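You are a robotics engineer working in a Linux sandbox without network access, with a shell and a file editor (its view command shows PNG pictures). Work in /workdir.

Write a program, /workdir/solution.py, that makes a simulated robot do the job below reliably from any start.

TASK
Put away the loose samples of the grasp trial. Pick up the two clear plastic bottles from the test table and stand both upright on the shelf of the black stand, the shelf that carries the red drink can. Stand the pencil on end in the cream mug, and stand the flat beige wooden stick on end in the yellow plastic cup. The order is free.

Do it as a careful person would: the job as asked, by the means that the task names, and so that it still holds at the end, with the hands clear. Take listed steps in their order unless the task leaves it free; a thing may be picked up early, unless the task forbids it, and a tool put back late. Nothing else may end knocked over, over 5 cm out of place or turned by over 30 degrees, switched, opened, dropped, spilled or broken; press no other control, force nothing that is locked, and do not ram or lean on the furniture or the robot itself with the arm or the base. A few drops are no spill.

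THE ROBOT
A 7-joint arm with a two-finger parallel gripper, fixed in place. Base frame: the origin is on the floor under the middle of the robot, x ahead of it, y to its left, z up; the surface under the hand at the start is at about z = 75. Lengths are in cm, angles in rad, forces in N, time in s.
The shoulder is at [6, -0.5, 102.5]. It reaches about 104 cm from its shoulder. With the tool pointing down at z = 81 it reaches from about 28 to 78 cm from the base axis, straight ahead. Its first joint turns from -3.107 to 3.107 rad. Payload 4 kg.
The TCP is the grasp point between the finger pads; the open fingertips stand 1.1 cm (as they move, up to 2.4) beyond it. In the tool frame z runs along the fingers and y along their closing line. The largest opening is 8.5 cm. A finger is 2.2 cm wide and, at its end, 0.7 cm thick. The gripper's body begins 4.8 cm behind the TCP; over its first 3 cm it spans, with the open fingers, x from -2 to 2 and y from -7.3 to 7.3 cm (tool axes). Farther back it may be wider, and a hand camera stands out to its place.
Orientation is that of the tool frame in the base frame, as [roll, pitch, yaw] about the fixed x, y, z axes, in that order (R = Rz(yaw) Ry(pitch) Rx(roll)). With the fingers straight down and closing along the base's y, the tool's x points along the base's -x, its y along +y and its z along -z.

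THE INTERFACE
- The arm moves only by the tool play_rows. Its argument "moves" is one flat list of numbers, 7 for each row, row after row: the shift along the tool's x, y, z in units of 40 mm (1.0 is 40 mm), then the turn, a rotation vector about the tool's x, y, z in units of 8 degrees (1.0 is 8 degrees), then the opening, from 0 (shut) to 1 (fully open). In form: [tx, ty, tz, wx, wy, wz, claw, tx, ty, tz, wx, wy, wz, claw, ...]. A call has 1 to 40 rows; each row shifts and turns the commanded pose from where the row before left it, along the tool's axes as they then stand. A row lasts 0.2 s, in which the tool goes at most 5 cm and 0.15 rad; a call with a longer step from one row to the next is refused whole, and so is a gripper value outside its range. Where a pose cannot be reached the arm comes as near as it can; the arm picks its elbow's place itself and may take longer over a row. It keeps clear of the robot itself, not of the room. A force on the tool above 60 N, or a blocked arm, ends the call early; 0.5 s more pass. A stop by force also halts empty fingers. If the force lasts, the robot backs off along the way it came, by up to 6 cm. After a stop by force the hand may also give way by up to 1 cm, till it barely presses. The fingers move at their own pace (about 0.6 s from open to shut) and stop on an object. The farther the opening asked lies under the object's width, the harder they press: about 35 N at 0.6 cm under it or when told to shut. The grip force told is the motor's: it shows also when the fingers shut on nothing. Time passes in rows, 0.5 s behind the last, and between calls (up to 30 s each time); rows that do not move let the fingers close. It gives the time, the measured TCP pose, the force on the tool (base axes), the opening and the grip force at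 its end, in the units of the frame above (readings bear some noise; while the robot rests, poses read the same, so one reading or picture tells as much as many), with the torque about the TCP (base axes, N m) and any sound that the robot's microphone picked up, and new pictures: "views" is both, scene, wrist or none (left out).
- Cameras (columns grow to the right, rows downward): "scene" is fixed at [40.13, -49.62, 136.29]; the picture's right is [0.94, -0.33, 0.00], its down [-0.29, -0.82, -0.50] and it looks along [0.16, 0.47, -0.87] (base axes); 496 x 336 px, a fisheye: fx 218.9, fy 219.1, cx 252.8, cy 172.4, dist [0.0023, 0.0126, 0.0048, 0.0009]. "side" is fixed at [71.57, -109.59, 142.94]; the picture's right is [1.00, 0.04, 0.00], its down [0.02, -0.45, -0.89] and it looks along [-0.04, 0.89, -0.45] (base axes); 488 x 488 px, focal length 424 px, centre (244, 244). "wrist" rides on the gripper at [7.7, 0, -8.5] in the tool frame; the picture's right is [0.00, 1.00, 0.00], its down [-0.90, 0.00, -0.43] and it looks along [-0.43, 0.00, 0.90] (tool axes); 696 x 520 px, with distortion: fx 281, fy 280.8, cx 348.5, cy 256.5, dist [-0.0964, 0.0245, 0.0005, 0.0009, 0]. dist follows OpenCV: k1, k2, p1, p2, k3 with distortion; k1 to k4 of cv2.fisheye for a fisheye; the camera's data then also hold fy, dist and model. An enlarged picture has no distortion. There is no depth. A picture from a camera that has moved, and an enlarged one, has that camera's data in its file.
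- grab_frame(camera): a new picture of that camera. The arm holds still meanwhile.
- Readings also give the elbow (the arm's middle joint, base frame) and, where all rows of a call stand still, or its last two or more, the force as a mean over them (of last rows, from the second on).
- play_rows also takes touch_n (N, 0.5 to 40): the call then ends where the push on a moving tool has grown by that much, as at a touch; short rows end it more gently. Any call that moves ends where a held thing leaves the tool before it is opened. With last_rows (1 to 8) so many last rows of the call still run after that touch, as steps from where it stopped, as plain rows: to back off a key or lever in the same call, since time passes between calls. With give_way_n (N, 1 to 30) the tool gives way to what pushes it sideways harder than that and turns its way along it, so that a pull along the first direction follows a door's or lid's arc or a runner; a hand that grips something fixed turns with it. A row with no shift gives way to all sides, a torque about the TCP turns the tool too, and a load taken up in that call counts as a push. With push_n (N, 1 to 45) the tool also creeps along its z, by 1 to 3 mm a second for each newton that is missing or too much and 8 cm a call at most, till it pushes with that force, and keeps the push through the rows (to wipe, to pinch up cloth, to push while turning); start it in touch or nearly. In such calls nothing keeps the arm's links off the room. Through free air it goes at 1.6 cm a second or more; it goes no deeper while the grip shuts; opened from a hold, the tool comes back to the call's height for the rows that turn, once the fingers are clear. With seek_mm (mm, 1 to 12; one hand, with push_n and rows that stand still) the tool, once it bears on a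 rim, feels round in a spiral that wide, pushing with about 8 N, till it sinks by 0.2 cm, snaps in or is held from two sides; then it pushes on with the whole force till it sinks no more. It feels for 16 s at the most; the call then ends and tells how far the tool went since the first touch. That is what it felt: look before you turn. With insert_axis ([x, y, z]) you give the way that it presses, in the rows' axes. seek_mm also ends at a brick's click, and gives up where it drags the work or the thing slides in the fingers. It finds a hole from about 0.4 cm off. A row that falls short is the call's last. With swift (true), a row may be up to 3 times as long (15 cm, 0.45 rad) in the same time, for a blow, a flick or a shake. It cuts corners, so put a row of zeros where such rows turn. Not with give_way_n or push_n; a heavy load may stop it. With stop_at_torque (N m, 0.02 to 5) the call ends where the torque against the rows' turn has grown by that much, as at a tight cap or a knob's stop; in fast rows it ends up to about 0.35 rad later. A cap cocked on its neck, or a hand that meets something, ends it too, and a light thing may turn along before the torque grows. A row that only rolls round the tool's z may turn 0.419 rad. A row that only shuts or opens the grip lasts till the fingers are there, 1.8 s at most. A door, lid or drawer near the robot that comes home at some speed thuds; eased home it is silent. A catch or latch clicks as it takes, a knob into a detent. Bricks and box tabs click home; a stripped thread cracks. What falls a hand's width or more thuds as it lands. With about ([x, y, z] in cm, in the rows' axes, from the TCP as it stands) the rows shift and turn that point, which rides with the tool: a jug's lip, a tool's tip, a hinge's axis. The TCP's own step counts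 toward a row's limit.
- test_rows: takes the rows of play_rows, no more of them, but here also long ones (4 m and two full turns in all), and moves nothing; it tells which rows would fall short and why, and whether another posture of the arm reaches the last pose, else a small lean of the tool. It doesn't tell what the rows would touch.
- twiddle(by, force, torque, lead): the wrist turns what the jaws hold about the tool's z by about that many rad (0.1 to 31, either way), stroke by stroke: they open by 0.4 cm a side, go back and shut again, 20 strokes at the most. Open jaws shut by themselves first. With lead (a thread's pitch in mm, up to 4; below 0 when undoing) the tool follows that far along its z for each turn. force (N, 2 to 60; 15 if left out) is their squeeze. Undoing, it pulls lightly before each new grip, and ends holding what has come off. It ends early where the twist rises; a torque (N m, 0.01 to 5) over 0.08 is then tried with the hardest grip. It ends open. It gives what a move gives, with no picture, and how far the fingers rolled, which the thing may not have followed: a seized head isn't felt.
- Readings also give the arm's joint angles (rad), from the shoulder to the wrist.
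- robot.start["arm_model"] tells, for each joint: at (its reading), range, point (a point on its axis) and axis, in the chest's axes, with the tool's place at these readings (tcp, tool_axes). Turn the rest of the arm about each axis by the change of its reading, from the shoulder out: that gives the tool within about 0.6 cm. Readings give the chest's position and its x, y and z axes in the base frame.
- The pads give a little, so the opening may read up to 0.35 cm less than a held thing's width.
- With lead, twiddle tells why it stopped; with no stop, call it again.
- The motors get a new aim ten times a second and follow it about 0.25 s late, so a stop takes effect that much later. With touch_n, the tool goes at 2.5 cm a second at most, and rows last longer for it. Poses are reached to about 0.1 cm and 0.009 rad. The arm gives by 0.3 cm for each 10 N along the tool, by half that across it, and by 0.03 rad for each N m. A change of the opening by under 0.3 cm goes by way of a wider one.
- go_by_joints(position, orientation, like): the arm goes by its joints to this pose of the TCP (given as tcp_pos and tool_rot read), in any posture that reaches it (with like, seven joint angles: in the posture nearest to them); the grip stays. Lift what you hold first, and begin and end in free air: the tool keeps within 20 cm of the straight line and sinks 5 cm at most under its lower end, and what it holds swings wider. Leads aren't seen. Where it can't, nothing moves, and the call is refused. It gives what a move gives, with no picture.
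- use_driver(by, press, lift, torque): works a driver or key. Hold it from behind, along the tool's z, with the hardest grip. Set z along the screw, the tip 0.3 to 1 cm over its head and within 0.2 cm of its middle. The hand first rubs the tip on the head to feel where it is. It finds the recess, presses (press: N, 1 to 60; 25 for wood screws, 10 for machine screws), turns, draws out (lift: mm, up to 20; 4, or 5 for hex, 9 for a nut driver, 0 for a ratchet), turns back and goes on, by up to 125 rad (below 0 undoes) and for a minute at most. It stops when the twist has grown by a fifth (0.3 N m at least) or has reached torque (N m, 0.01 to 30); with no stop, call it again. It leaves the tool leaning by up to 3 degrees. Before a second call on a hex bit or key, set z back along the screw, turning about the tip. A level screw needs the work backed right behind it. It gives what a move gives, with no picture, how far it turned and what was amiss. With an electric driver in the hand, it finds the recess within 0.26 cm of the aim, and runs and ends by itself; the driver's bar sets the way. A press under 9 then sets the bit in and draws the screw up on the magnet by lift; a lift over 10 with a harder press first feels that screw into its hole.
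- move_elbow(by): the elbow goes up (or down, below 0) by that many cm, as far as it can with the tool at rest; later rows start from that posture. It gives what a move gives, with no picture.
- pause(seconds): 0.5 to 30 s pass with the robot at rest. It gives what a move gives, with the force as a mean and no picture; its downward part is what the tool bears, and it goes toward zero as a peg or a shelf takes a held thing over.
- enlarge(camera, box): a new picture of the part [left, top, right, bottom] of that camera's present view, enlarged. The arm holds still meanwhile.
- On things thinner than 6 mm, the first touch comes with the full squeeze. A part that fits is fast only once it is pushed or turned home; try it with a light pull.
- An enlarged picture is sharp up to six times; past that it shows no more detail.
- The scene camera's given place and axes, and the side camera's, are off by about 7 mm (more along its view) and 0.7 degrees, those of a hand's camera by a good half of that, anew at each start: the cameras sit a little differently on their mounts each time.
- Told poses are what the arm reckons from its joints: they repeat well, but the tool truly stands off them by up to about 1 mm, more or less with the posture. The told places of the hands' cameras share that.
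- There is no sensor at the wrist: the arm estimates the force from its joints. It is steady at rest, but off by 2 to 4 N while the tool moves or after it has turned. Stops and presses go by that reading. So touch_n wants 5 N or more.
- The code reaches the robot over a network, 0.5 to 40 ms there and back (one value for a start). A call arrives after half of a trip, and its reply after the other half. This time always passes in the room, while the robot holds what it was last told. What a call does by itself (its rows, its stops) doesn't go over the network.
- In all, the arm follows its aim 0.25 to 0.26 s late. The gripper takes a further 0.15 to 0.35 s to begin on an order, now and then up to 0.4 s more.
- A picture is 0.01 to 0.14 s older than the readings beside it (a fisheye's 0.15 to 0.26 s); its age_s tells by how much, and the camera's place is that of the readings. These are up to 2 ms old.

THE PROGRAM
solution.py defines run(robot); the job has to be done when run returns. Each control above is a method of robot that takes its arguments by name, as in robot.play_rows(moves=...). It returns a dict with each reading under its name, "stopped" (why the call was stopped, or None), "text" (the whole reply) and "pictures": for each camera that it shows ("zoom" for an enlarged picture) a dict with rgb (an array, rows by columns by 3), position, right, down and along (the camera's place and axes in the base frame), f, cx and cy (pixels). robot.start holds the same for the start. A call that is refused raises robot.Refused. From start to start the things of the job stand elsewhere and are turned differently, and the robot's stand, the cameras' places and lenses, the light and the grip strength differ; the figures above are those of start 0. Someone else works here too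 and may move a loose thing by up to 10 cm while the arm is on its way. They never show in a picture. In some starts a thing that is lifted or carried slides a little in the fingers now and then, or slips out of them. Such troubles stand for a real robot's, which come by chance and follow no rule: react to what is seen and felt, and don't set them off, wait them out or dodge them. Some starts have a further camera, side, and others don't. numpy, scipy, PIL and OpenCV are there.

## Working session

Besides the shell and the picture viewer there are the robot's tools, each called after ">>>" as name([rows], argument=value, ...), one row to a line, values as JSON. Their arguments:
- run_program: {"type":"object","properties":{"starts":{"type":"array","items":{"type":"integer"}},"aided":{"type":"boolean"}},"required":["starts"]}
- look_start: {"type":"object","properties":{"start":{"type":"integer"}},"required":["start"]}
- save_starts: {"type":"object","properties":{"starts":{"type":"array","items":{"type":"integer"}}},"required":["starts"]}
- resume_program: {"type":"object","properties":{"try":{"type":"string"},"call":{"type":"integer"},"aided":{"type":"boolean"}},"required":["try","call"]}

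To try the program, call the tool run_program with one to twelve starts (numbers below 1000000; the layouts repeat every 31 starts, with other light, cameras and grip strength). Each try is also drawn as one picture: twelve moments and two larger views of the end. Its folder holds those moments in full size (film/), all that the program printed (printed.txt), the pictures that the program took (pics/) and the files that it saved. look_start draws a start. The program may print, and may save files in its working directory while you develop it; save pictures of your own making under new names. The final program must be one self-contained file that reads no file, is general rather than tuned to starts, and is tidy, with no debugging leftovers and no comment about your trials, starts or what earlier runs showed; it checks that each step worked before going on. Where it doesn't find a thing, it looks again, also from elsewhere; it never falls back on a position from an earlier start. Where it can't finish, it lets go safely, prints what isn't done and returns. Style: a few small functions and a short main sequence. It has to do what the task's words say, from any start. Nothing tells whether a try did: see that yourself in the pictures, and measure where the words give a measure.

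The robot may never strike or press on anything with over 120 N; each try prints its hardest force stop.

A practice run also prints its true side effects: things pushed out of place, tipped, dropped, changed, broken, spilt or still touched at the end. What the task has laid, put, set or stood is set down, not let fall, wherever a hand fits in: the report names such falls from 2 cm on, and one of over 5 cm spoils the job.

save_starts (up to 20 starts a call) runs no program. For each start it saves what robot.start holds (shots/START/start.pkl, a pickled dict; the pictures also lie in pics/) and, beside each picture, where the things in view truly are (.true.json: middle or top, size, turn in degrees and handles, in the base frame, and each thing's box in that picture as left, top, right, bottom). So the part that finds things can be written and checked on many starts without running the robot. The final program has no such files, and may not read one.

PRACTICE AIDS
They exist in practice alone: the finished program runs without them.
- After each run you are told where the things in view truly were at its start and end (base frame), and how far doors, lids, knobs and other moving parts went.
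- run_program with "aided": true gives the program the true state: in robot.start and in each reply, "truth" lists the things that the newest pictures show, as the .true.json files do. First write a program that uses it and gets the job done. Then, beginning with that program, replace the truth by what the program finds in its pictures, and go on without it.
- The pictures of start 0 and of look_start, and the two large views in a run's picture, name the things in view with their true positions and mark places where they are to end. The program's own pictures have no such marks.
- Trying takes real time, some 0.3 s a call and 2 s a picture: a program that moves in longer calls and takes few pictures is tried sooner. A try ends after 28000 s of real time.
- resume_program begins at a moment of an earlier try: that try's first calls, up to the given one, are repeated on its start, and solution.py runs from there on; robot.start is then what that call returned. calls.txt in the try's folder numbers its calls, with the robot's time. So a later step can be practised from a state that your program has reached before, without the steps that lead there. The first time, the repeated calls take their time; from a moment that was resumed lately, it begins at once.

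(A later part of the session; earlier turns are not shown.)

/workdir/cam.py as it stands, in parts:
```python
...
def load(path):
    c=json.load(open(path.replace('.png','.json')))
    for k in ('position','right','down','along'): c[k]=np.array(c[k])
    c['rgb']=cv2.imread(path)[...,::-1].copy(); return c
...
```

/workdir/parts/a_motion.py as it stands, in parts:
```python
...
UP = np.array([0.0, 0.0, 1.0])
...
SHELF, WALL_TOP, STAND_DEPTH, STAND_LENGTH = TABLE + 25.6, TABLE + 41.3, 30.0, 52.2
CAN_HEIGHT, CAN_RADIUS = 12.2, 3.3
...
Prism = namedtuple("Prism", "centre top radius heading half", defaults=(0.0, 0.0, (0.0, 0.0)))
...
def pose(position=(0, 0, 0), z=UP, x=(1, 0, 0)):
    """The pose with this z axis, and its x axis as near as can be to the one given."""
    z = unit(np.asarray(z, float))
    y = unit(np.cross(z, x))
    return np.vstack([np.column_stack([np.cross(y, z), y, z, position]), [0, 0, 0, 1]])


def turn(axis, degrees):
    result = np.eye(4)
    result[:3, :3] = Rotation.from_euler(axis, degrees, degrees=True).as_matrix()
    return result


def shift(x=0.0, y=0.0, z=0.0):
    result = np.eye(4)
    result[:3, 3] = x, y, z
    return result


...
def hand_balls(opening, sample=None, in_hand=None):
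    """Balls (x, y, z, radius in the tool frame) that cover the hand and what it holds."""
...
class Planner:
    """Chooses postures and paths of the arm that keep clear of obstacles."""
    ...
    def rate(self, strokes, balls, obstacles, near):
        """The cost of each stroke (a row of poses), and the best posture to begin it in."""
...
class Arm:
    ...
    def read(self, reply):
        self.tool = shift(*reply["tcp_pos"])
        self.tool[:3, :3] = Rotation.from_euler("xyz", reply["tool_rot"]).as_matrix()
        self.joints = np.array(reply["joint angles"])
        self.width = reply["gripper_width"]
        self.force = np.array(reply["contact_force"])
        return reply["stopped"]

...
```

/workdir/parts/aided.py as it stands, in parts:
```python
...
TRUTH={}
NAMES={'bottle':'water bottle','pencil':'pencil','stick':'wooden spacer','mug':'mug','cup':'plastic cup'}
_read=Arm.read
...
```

```bash
cd /workdir; for s in 1 3 4 5 6 10 16; do echo == $s; grep -v "^ \[\|REFUSED\|STOP" runs/008_start$s/printed.txt | sed 's/water bottle/B/;s/wooden spacer/W/;s/ F \[.*//' | grep -B1 "^touch" | grep -v "^--\|touch" | cut -c1-140; done; sed 's/water bottle/B/;s/ F \[.*//' runs/008_start3/printed.txt | sed -n 3,22p | cut -c1-130; grep -c REFUSED runs/008*/printed.txt
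```

```text
== 1
   t=58.9  B [98.2, 5.1, 110.8] 144.0 0 [100.6, 120.9] inhand [ 0.08 -0.03  0.12] w 5.81 12.4
   t=107.0  B [83.1, 5.1, 110.8] 99.0 0 [100.6, 120.9] inhand [ 0.02 -0.04  0.14] w 5.85 13.5
   t=160.0  pencil [33.9, 27.8, 83.6] 38.0 90 [75.7, 91.4] inhand [ 2.61 -0.04  3.69] w 0.9 30.9
   t=214.6  W [55.6, 8.8, 82.7] 102.0 90 [75.4, 90.0] inhand [ 3.91 -0.02  3.81] w 2.18 31.0
== 3
   t=57.4  B [98.1, 5.0, 110.9] 145.0 6 [100.4, 121.4] inhand [-1.12 -0.01  0.16] w 5.88 8.9
   t=106.5  B [83.1, 5.0, 110.8] 95.0 1 [100.6, 121.0] inhand [ 0.04 -0.04  0.04] w 5.99 11.1
   t=159.0  pencil [43.3, 37.5, 83.6] -126.0 90 [75.7, 91.4] inhand [ 2.61 -0.07  3.75] w 0.89 29.8
   t=261.1  W [51.0, 9.3, 82.7] 115.0 90 [75.4, 90.0] inhand [ 4.03 -0.02  3.05] w 2.18 29.8
== 4
   t=59.8  B [98.1, 4.9, 110.8] 147.0 0 [100.6, 120.9] inhand [-0.13  0.02 -0.08] w 5.85 11.0
   t=108.8  B [83.1, 5.0, 110.8] 98.0 0 [100.6, 120.9] inhand [-0.17 -0.04  0.07] w 5.95 13.9
   t=163.1  pencil [57.3, 25.4, 83.6] -100.0 90 [75.7, 91.4] inhand [2.6  0.12 3.74] w 0.88 31.5
   t=213.8  W [62.3, 9.7, 82.7] 145.0 90 [75.4, 90.0] inhand [ 3.86 -0.    3.81] w 2.2 31.5
== 5
   t=64.8  B [99.6, 0.0, 110.8] 137.0 0 [100.6, 120.9] inhand [-0.04  0.05 -0.02] w 5.89 11.2
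   t=110.0  B [84.7, 0.1, 110.8] 85.0 1 [100.6, 121.0] inhand [-0.02  0.03  0.41] w 5.96 12.7
   t=196.3  pencil [33.2, 31.6, 83.5] -1.0 90 [75.7, 91.4] inhand [2.78 0.02 3.69] w 0.88 33.3
   t=247.1  W [59.6, 4.3, 82.7] 164.0 90 [75.4, 90.0] inhand [3.84 0.04 3.89] w 2.2 32.9
== 6
   t=62.5  B [98.0, 4.9, 110.8] 145.0 1 [100.6, 121.0] inhand [-0.3   0.01 -0.09] w 5.89 9.2
   t=110.3  B [83.1, 5.1, 110.8] 96.0 0 [100.6, 120.9] inhand [ 0.25 -0.04  0.12] w 6.01 11.6
   t=170.0  W [59.3, 10.2, 82.7] 72.0 90 [75.4, 90.0] inhand [ 3.89 -0.07  3.9 ] w 2.18 24.5
== 10
   t=60.1  B [91.1, 0.0, 110.8] 154.0 0 [100.6, 120.9] inhand [-0.07 -0.01  0.04] w 5.78 12.0
   t=149.9  pencil [64.9, 20.6, 83.6] -96.0 90 [75.7, 91.4] inhand [ 2.24 -0.09  3.93] w 0.8 43.8
   t=202.7  W [61.6, 3.4, 82.7] -116.0 91 [75.4, 90.0] inhand [ 4.33 -0.05  4.19] w 2.2 43.7
== 16
   t=58.1  B [98.2, 5.0, 110.8] 145.0 0 [100.6, 120.9] inhand [0.1  0.05 0.11] w 5.84 9.3
   t=104.8  B [83.2, 5.2, 110.8] 100.0 1 [100.6, 121.0] inhand [0.08 0.03 0.2 ] w 5.95 14.4
   t=158.6  pencil [38.0, 27.8, 83.6] -134.0 90 [75.7, 91.4] inhand [ 2.55 -0.07  3.68] w 0.88 36.5
   t=208.2  W [51.2, 8.1, 82.7] -93.0 90 [75.4, 90.0] inhand [ 3.87 -0.02  3.89] w 2.2 37.0
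[-0.03  0.04 -0.03] [-0.75  1.25 -0.81  0.82  0.86  1.15  2.75]
   t=41.2  B [69.4, -34.9, 78.1] -121.0 90 [74.2, 81.9] inhand [-0.01 -0.01  0.03] w 5.88 8.8
   t=41.9  B [69.4, -34.9, 78.1] -121.0 90 [74.2, 81.9] inhand [-0.01 -0.01  0.03] w 5.88 8.7
   t=44.2  B [68.1, -34.1, 90.9] -121.0 90 [87.0, 94.8] inhand [-0.02  0.02  0.02] w 5.88 8.5
place 3.673678691255703 2.05 [ 98.15   5.   110.75] [ 0.75  0.63 -0.17] [-0.24  1.19 -0.27  0.29 -1.01  0.9   1.3 ]
REFUSED it found no way there; nothing moved [-0.75  1.08 -0.88  0.76  0.81  1.36  2.78] [-0.54  1.2  -0.76  0.18 -0.41  1.    1.8
 [[ 68.67  73.86  79.1   84.05  88.4   91.89  94.29]
 [-34.12 -29.77 -25.93 -22.78 -20.41 -18.89 -18.2 ]
 [ 90.12  91.67  94.7   99.09 104.63 111.05 118.04]]
   t=47.6  B [84.2, -22.8, 99.0] -158.0 80 [93.0, 104.9] inhand [-0.01  0.04  0.22] w 5.88 8.7
   t=50.6  B [94.7, -18.3, 117.6] 148.0 43 [107.2, 128.0] inhand [-0.47 -0.02  0.37] w 5.88 8.7
   t=53.0  B [98.2, 5.1, 114.7] 145.0 6 [104.2, 125.2] inhand [-0.97 -0.01  0.21] w 5.85 8.6
   t=53.7  B [98.1, 5.0, 114.7] 145.0 6 [104.2, 125.2] inhand [-1.07 -0.03  0.16] w 5.88 8.0
   t=55.8  B [98.2, 5.0, 111.1] 145.0 6 [100.6, 121.6] inhand [-1.1  -0.01  0.2 ] w 5.88 8.7
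   t=57.4  B [98.1, 5.0, 110.9] 145.0 6 [100.4, 121.4] inhand [-1.12 -0.01  0.16] w 5.88 8.9
   STOP stopped in row 6: the force on the tool changed by as much as was asked; the commanded pose now lies on the row's line, as
touch [-0.02  0.01  1.28]
   t=58.5  B [97.3, 4.3, 110.8] 145.0 0 [100.6, 120.9] inhand [-1.37  0.01 -0.87] w 8.51 0.0
grasp (0, 15) [-0.23  1.08  0.01  0.57  0.02  1.23 -1.71]
   t=81.3  B [83.1, -19.7, 78.1] -21.0 90 [73.6, 82.6] inhand [ 0.03 -0.04 -0.03] w 8.51 0.2
runs/008_start1/printed.txt:1
runs/008_start10/printed.txt:3
runs/008_start16/printed.txt:1
runs/008_start2/printed.txt:0
runs/008_start3/printed.txt:2
runs/008_start4/printed.txt:1
runs/008_start5/printed.txt:0
runs/008_start6/printed.txt:1
```

```bash
cd /workdir; cat > t_place.py <<'E'
exec(open('parts/a_motion.py').read())
import pickle,time
np.set_printoptions(precision=1,suppress=True,linewidth=200)
st=pickle.load(open('shots/0/start.pkl','rb'))
P=Planner(st)
def hold_of(lean,side,at,depth):
    return shift(z=at)@turn('y',lean)@pose(z=(1,0,0),x=side*UP)@shift(z=-depth)
A=np.arange(8,32,1.5)
print(A)
for off in [(0,0),(0,-20),(5,-5)]:
  c=np.array(off,float)
  obs=[Prism(c+(70.65,15),WALL_TOP,0,0,(.65,15)),Prism(c+(96.7,15),SHELF,0,0,(26,15)),Prism(c+(107,-84),125,0,0,(30,30)),Prism(c+(88,13.1),SHELF+CAN_HEIGHT,3.3)]
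  for lean,at in ((-10,1),(0,1),(15,1),(25,1),(0,9.3),(15,9.3)):
    hold=hold_of(lean,1,at,.6)
    for d in (4.8,):
      row=[];hs=[]
      for a in A:
        S=[]
        H=range(-10,100,5)
        for h in H:
            F=shift(*(c+(70.65+a,d)),SHELF+10.15)@turn('z',h)@hold
            S.append([shift(z=3.5)@F,F,F@shift(z=-4),F@shift(z=-8)])
        cost,q=P.rate(S,hand_balls(7.6 if at<5 else 5),obs,np.array([-.4,1.1,0,.5,-1,1,1.4]))
        row.append(cost.min());hs.append(H[cost.argmin()])
      print(off,lean,at,' '.join('%4.1f/%-2d'%(r,h) if r<99 else '   -   ' for r,h in zip(row,hs)))
E
python3 t_place.py
```

```text
[ 8.   9.5 11.  12.5 14.  15.5 17.  18.5 20.  21.5 23.  24.5 26.  27.5 29.  30.5]
(0, 0) -10 1    -       -     6.8/75  2.9/70  2.1/65  2.0/65  2.5/60  2.8/60  4.0/55  4.2/55  3.9/50  3.1/50  2.9/45  3.0/45  2.6/40  2.3/35
(0, 0) 0 1    -       -     6.7/70  2.6/70  1.7/65  1.7/65  2.0/60  2.5/60  3.5/55  3.9/55  3.4/50  2.5/45  2.3/45  2.2/40  2.0/35  1.6/35
(0, 0) 15 1    -       -     7.0/70  3.1/65  2.3/65  2.1/60  2.5/55  3.1/55  4.6/50  4.5/50  3.6/45  2.9/45  2.9/40  2.5/35  2.2/30  2.3/30
(0, 0) 25 1    -       -    11.5/65  4.5/65  3.2/60  2.8/55  3.0/55  4.0/50  6.3/50  5.9/45  4.1/40  5.1/35  4.6/35  3.5/25  3.2/25  3.9/15
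(0, 0) 0 9.3  3.4/70  3.0/70  2.4/65  1.6/65  1.4/60  1.1/60  1.0/55  0.8/55  0.8/50  0.8/45  0.7/45  0.7/40  0.7/35  0.7/35  0.8/30  1.0/30
(0, 0) 15 9.3  1.5/65  1.3/60  1.2/60  1.0/55  0.8/55  0.7/50  0.7/45  0.7/45  0.7/40  0.7/40  0.7/35  0.7/30  0.7/25  0.7/25  0.8/20  1.1/15
(0, -20) -10 1    -       -       -       -       -     6.0/50  6.8/50  7.2/45  9.1/45  8.4/40  6.3/35  6.3/35  7.4/30  5.5/30  6.9/25 10.7/25
(0, -20) 0 1    -       -       -       -       -     6.0/50  7.1/45  6.9/45 10.4/40  8.0/40  5.3/35  5.6/35  6.4/30  4.9/30  5.4/25    -   
(0, -20) 15 1    -       -       -       -       -    13.6/45    -    12.2/40 15.3/35  9.4/35 10.9/30 10.3/30  9.8/25 13.0/20 12.8/20    -   
(0, -20) 25 1    -       -       -       -       -       -    11.8/40 11.9/35    -    10.8/30    -       -    12.8/20  7.3/15  6.9/5   5.1/-5
(0, -20) 0 9.3  5.9/55  4.1/55  3.2/50  3.4/50  3.1/45  2.4/45  2.7/40  2.3/40  1.8/35  1.4/35  1.2/30  1.2/30  1.5/25  2.2/25  5.6/20    -   
(0, -20) 15 9.3  2.4/50  2.8/50  2.3/45  2.1/40  1.5/40  1.4/35  1.2/35  1.1/30  1.1/30  1.1/25  1.0/20  0.9/15  0.7/10  0.8/5   1.0/5   1.4/0 
(5, -5) -10 1    -       -       -     5.5/60  6.6/55  4.0/55  4.4/50  5.3/50  7.6/45  7.4/45  5.3/40  6.1/35  5.5/35  5.1/30  6.1/25    -   
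(5, -5) 0 1    -       -       -     5.3/60  6.0/55  4.1/55  3.8/50  5.8/50  7.0/45  7.6/40  4.8/40  5.3/35  5.9/35  4.3/30  4.7/25    -   
(5, -5) 15 1    -       -       -       -       -     5.3/50  7.7/45  7.4/45 10.1/40  9.1/35  6.1/35 10.1/30 10.0/25 13.3/20    -       -   
(5, -5) 25 1    -       -       -       -       -     7.7/45  9.5/40 11.7/35 14.8/35 10.7/30    -       -    16.2/10    -       -       -   
(5, -5) 0 9.3  3.7/60  3.6/55  2.9/55  2.7/55  2.5/50  2.1/50  1.9/45  2.0/45  1.6/40  1.2/35  1.2/30  1.1/30  1.6/25  2.4/25  6.2/20    -   
(5, -5) 15 9.3  1.9/55  1.9/50  1.6/50  1.5/45  1.2/45  1.0/40  1.1/35  0.9/35  0.9/30  1.1/25  1.1/20  1.1/15  1.2/10  2.0/5     -       -   
```

```bash
cd /workdir; sed -i 's/for lean,at in .*/for lean,at in ((0,9.1),(10,9.1),(20,9.1),(35,9.1)):/; s/hold_of(lean,1,at,.6)/hold_of(lean,-1,at,.6)/; s/for d in (4.8,)/for d in (6,)/' t_place.py; cat >> t_place.py <<'E'
PH=(-20,-10,0,10,15,20,25,30,35,40); print(PH)
for c,yaw in [((69.4,-34.9),149),((69.4,-54.9),149),((83.1,-19.7),-111),((83.1,-39.7),-111),((88.1,-24.7),-111)]:
    B=pose((*c,78.1),(np.cos(np.radians(yaw)),np.sin(np.radians(yaw)),0),-UP)
    for th in (-10,0,10,20,35):
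        row=[]
        for ph in PH:
            G=B@turn('z',ph)@hold_of(th,-1,9.1,1.2)
            cost,q=P.rate([[G@shift(z=-10),G]],hand_balls(5),[],np.zeros(7))
            row.append(cost[0])
        print(c,th,np.array(row))
E
python3 t_place.py; cat > data.py <<'E'
import pickle,glob,cv2,numpy as np
def view(f):
    v=pickle.load(open(f,'rb')); v['pic']['rgb']=cv2.imdecode(v['pic'].pop('png'),1); v['file']=f; return v
def files(tag,run='*'): return sorted(glob.glob(f'runs/{run}/v*_{tag}.pkl'))
def sheet(ims,cols,out,scale=1):
    ims=[cv2.resize(m,None,fx=scale,fy=scale,interpolation=cv2.INTER_AREA if scale<1 else cv2.INTER_CUBIC) for m in ims]
    h=max(m.shape[0] for m in ims); w=max(m.shape[1] for m in ims)
    S=np.zeros((h*((len(ims)+cols-1)//cols),w*cols,3),'u1')
    for i,m in enumerate(ims):
        if m.ndim==2: m=np.dstack([m]*3)
        S[i//cols*h:i//cols*h+m.shape[0],i%cols*w:i%cols*w+m.shape[1]]=m
    cv2.imwrite(out,S[...,::-1])
E
python3 - <<'E'
from data import *
fs=sorted(glob.glob('runs/008_start5/v*.pkl')); print([f.split('/')[-1] for f in fs])
sheet([view(f)['pic']['rgb'] for f in fs if any(t in f for t in ('pencil','stick','stand','endtable','008'))],4,'pics/a.png',.68)
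E
```

```text
[ 8.   9.5 11.  12.5 14.  15.5 17.  18.5 20.  21.5 23.  24.5 26.  27.5 29.  30.5]
(0, 0) 0 9.1  4.5/65  3.9/70  2.8/70  2.2/65  2.0/65  1.6/60  1.5/55  1.3/55  1.3/50  1.1/50  1.0/45  1.1/40  1.1/40  1.1/35  1.3/35  1.7/30
(0, 0) 10 9.1  2.4/70  2.2/65  1.9/65  1.6/60  1.5/60  1.5/55  1.4/55  1.4/50  1.3/50  1.2/45  1.3/40  1.3/40  1.4/35  1.7/35  1.7/30  1.7/25
(0, 0) 20 9.1  1.9/65  1.8/60  1.5/60  1.5/55  1.5/55  1.6/50  1.7/50  1.6/45  1.6/40  1.5/40  1.5/35  1.5/30  1.6/25  1.6/15  1.8/15  3.0/10
(0, 0) 35 9.1  1.8/-5  2.1/50  2.2/50  2.2/45  2.2/40  2.1/35  1.9/30  1.8/-10  1.6/-10  1.8/-10  4.6/0     -       -       -       -       -   
(0, -20) 0 9.1 14.5/55  4.7/55  4.5/50  4.6/50  4.1/50  5.3/45  3.5/45  3.0/40  2.7/40  3.3/35  2.7/35  4.2/30  3.5/30  3.4/25    -       -   
(0, -20) 10 9.1  4.2/55  5.0/50  3.2/50  5.0/45  5.3/45  6.3/45  8.0/40  5.3/40  4.8/35 13.1/30  4.3/30    -     7.0/25  5.4/20  3.4/15  3.1/10
(0, -20) 20 9.1  3.3/0   7.0/45  5.3/45  5.8/45  3.6/40  4.9/35  4.7/35  4.0/30  3.2/30  3.1/25  3.0/20  2.3/15  2.0/10  2.4/5   3.2/0     -   
(0, -20) 35 9.1  2.0/5   3.0/0   5.0/0   6.7/30  5.3/25  3.7/20  2.7/15  2.2/5   2.2/5   2.8/0     -       -       -       -       -       -   
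(5, -5) 0 9.1  5.5/65  4.5/55  4.1/55  4.0/55  3.5/50  2.6/50  3.0/45  2.5/45  2.3/40  2.4/40  2.3/35  4.1/30  3.4/30  3.6/25    -       -   
(5, -5) 10 9.1  3.3/60  2.9/55  2.4/55  2.7/50  3.1/50  4.3/45  3.6/45  3.5/40  4.6/35  3.6/35  4.2/30    -       -     7.4/15  5.2/10    -   
(5, -5) 20 9.1  3.0/55  3.7/50  3.2/50  3.0/45  3.3/45  3.6/40  4.4/35  4.0/30  3.1/30  3.3/25  3.4/20  2.9/10  4.6/5     -       -       -   
(5, -5) 35 9.1  1.9/-10  3.0/-10  5.1/-5  6.7/30  5.5/25  4.1/20  3.1/-10    -       -       -       -       -       -       -       -       -   
(-20, -10, 0, 10, 15, 20, 25, 30, 35, 40)
(69.4, -34.9) -10 [2.1 1.6 1.6 2.2 inf inf inf inf inf inf]
(69.4, -34.9) 0 [1.  0.9 0.9 0.9 0.9 1.  1.2 1.4 1.9 2.6]
(69.4, -34.9) 10 [1.1 0.9 0.9 0.9 0.9 1.  1.2 1.5 1.9 2.6]
(69.4, -34.9) 20 [1.2 1.  1.1 1.  1.  1.1 1.4 1.7 2.1 3. ]
(69.4, -34.9) 35 [1.7 1.6 1.6 1.6 1.5 1.7 1.9 2.4 3.3 5.3]
(69.4, -54.9) -10 [inf inf inf inf inf inf inf inf inf inf]
(69.4, -54.9) 0 [inf inf inf inf inf inf inf inf inf inf]
(69.4, -54.9) 10 [inf 1.  0.9 0.9 0.9 1.  1.2 1.5 1.9 2.6]
(69.4, -54.9) 20 [1.2 1.  0.9 0.9 1.  1.1 1.3 1.6 2.1 3. ]
(69.4, -54.9) 35 [1.5 1.4 1.5 1.7 1.6 1.7 1.9 2.4 3.2 5.3]
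(83.1, -19.7) -10 [inf inf inf inf 1.  1.1 1.2 1.5 1.9 2.8]
(83.1, -19.7) 0 [inf inf inf inf 1.  1.1 1.2 1.5 2.2 2.9]
(83.1, -19.7) 10 [inf inf inf inf 1.1 1.1 1.3 1.6 2.1 3.3]
(83.1, -19.7) 20 [inf inf inf inf 1.4 1.2 1.5 1.8 2.3 4. ]
(83.1, -19.7) 35 [inf inf inf inf inf 1.9 1.9 2.4 3.4 5.6]
(83.1, -39.7) -10 [inf inf inf inf inf inf inf 1.6 1.9 2.8]
(83.1, -39.7) 0 [inf inf inf inf inf inf inf 2.  1.9 2.7]
(83.1, -39.7) 10 [inf inf inf inf inf inf inf inf 2.3 2.7]
(83.1, -39.7) 20 [inf inf inf inf inf inf inf inf inf 4.1]
(83.1, -39.7) 35 [inf inf inf inf inf inf inf inf inf inf]
(88.1, -24.7) -10 [inf inf inf inf inf inf 1.5 1.5 1.9 2.8]
(88.1, -24.7) 0 [inf inf inf inf inf inf 1.5 1.5 1.9 2.9]
(88.1, -24.7) 10 [inf inf inf inf inf inf 1.9 1.6 2.  2.9]
(88.1, -24.7) 20 [inf inf inf inf inf inf inf 1.9 2.3 3.2]
(88.1, -24.7) 35 [inf inf inf inf inf inf inf inf inf 5.5]
['v001_table.pkl', 'v002_table.pkl', 'v003_stand.pkl', 'v004_bottles.pkl', 'v005_hover_bottle.pkl', 'v006_shut_bottle.pkl', 'v007_held_bottle.pkl', 'v008_placed_bottle.pkl', 'v009_bottles.pkl', 'v010_hover_bottle.pkl', 'v011_shut_bottle.pkl', 'v012_held_bottle.pkl', 'v013_placed_bottle.pkl', 'v014_table.pkl', 'v015_hover_pencil.pkl', 'v016_shut_pencil.pkl', 'v017_fail.pkl', 'v018_table.pkl', 'v019_hover_pencil.pkl', 'v020_shut_pencil.pkl', 'v021_held_pencil.pkl', 'v022_over_pencil.pkl', 'v023_in_pencil.pkl', 'v024_placed_pencil.pkl', 'v025_table.pkl', 'v026_hover_stick.pkl', 'v027_shut_stick.pkl', 'v028_held_stick.pkl', 'v029_over_stick.pkl', 'v030_in_stick.pkl', 'v031_placed_stick.pkl', 'v032_endtable.pkl', 'v033_endstand.pkl']
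```

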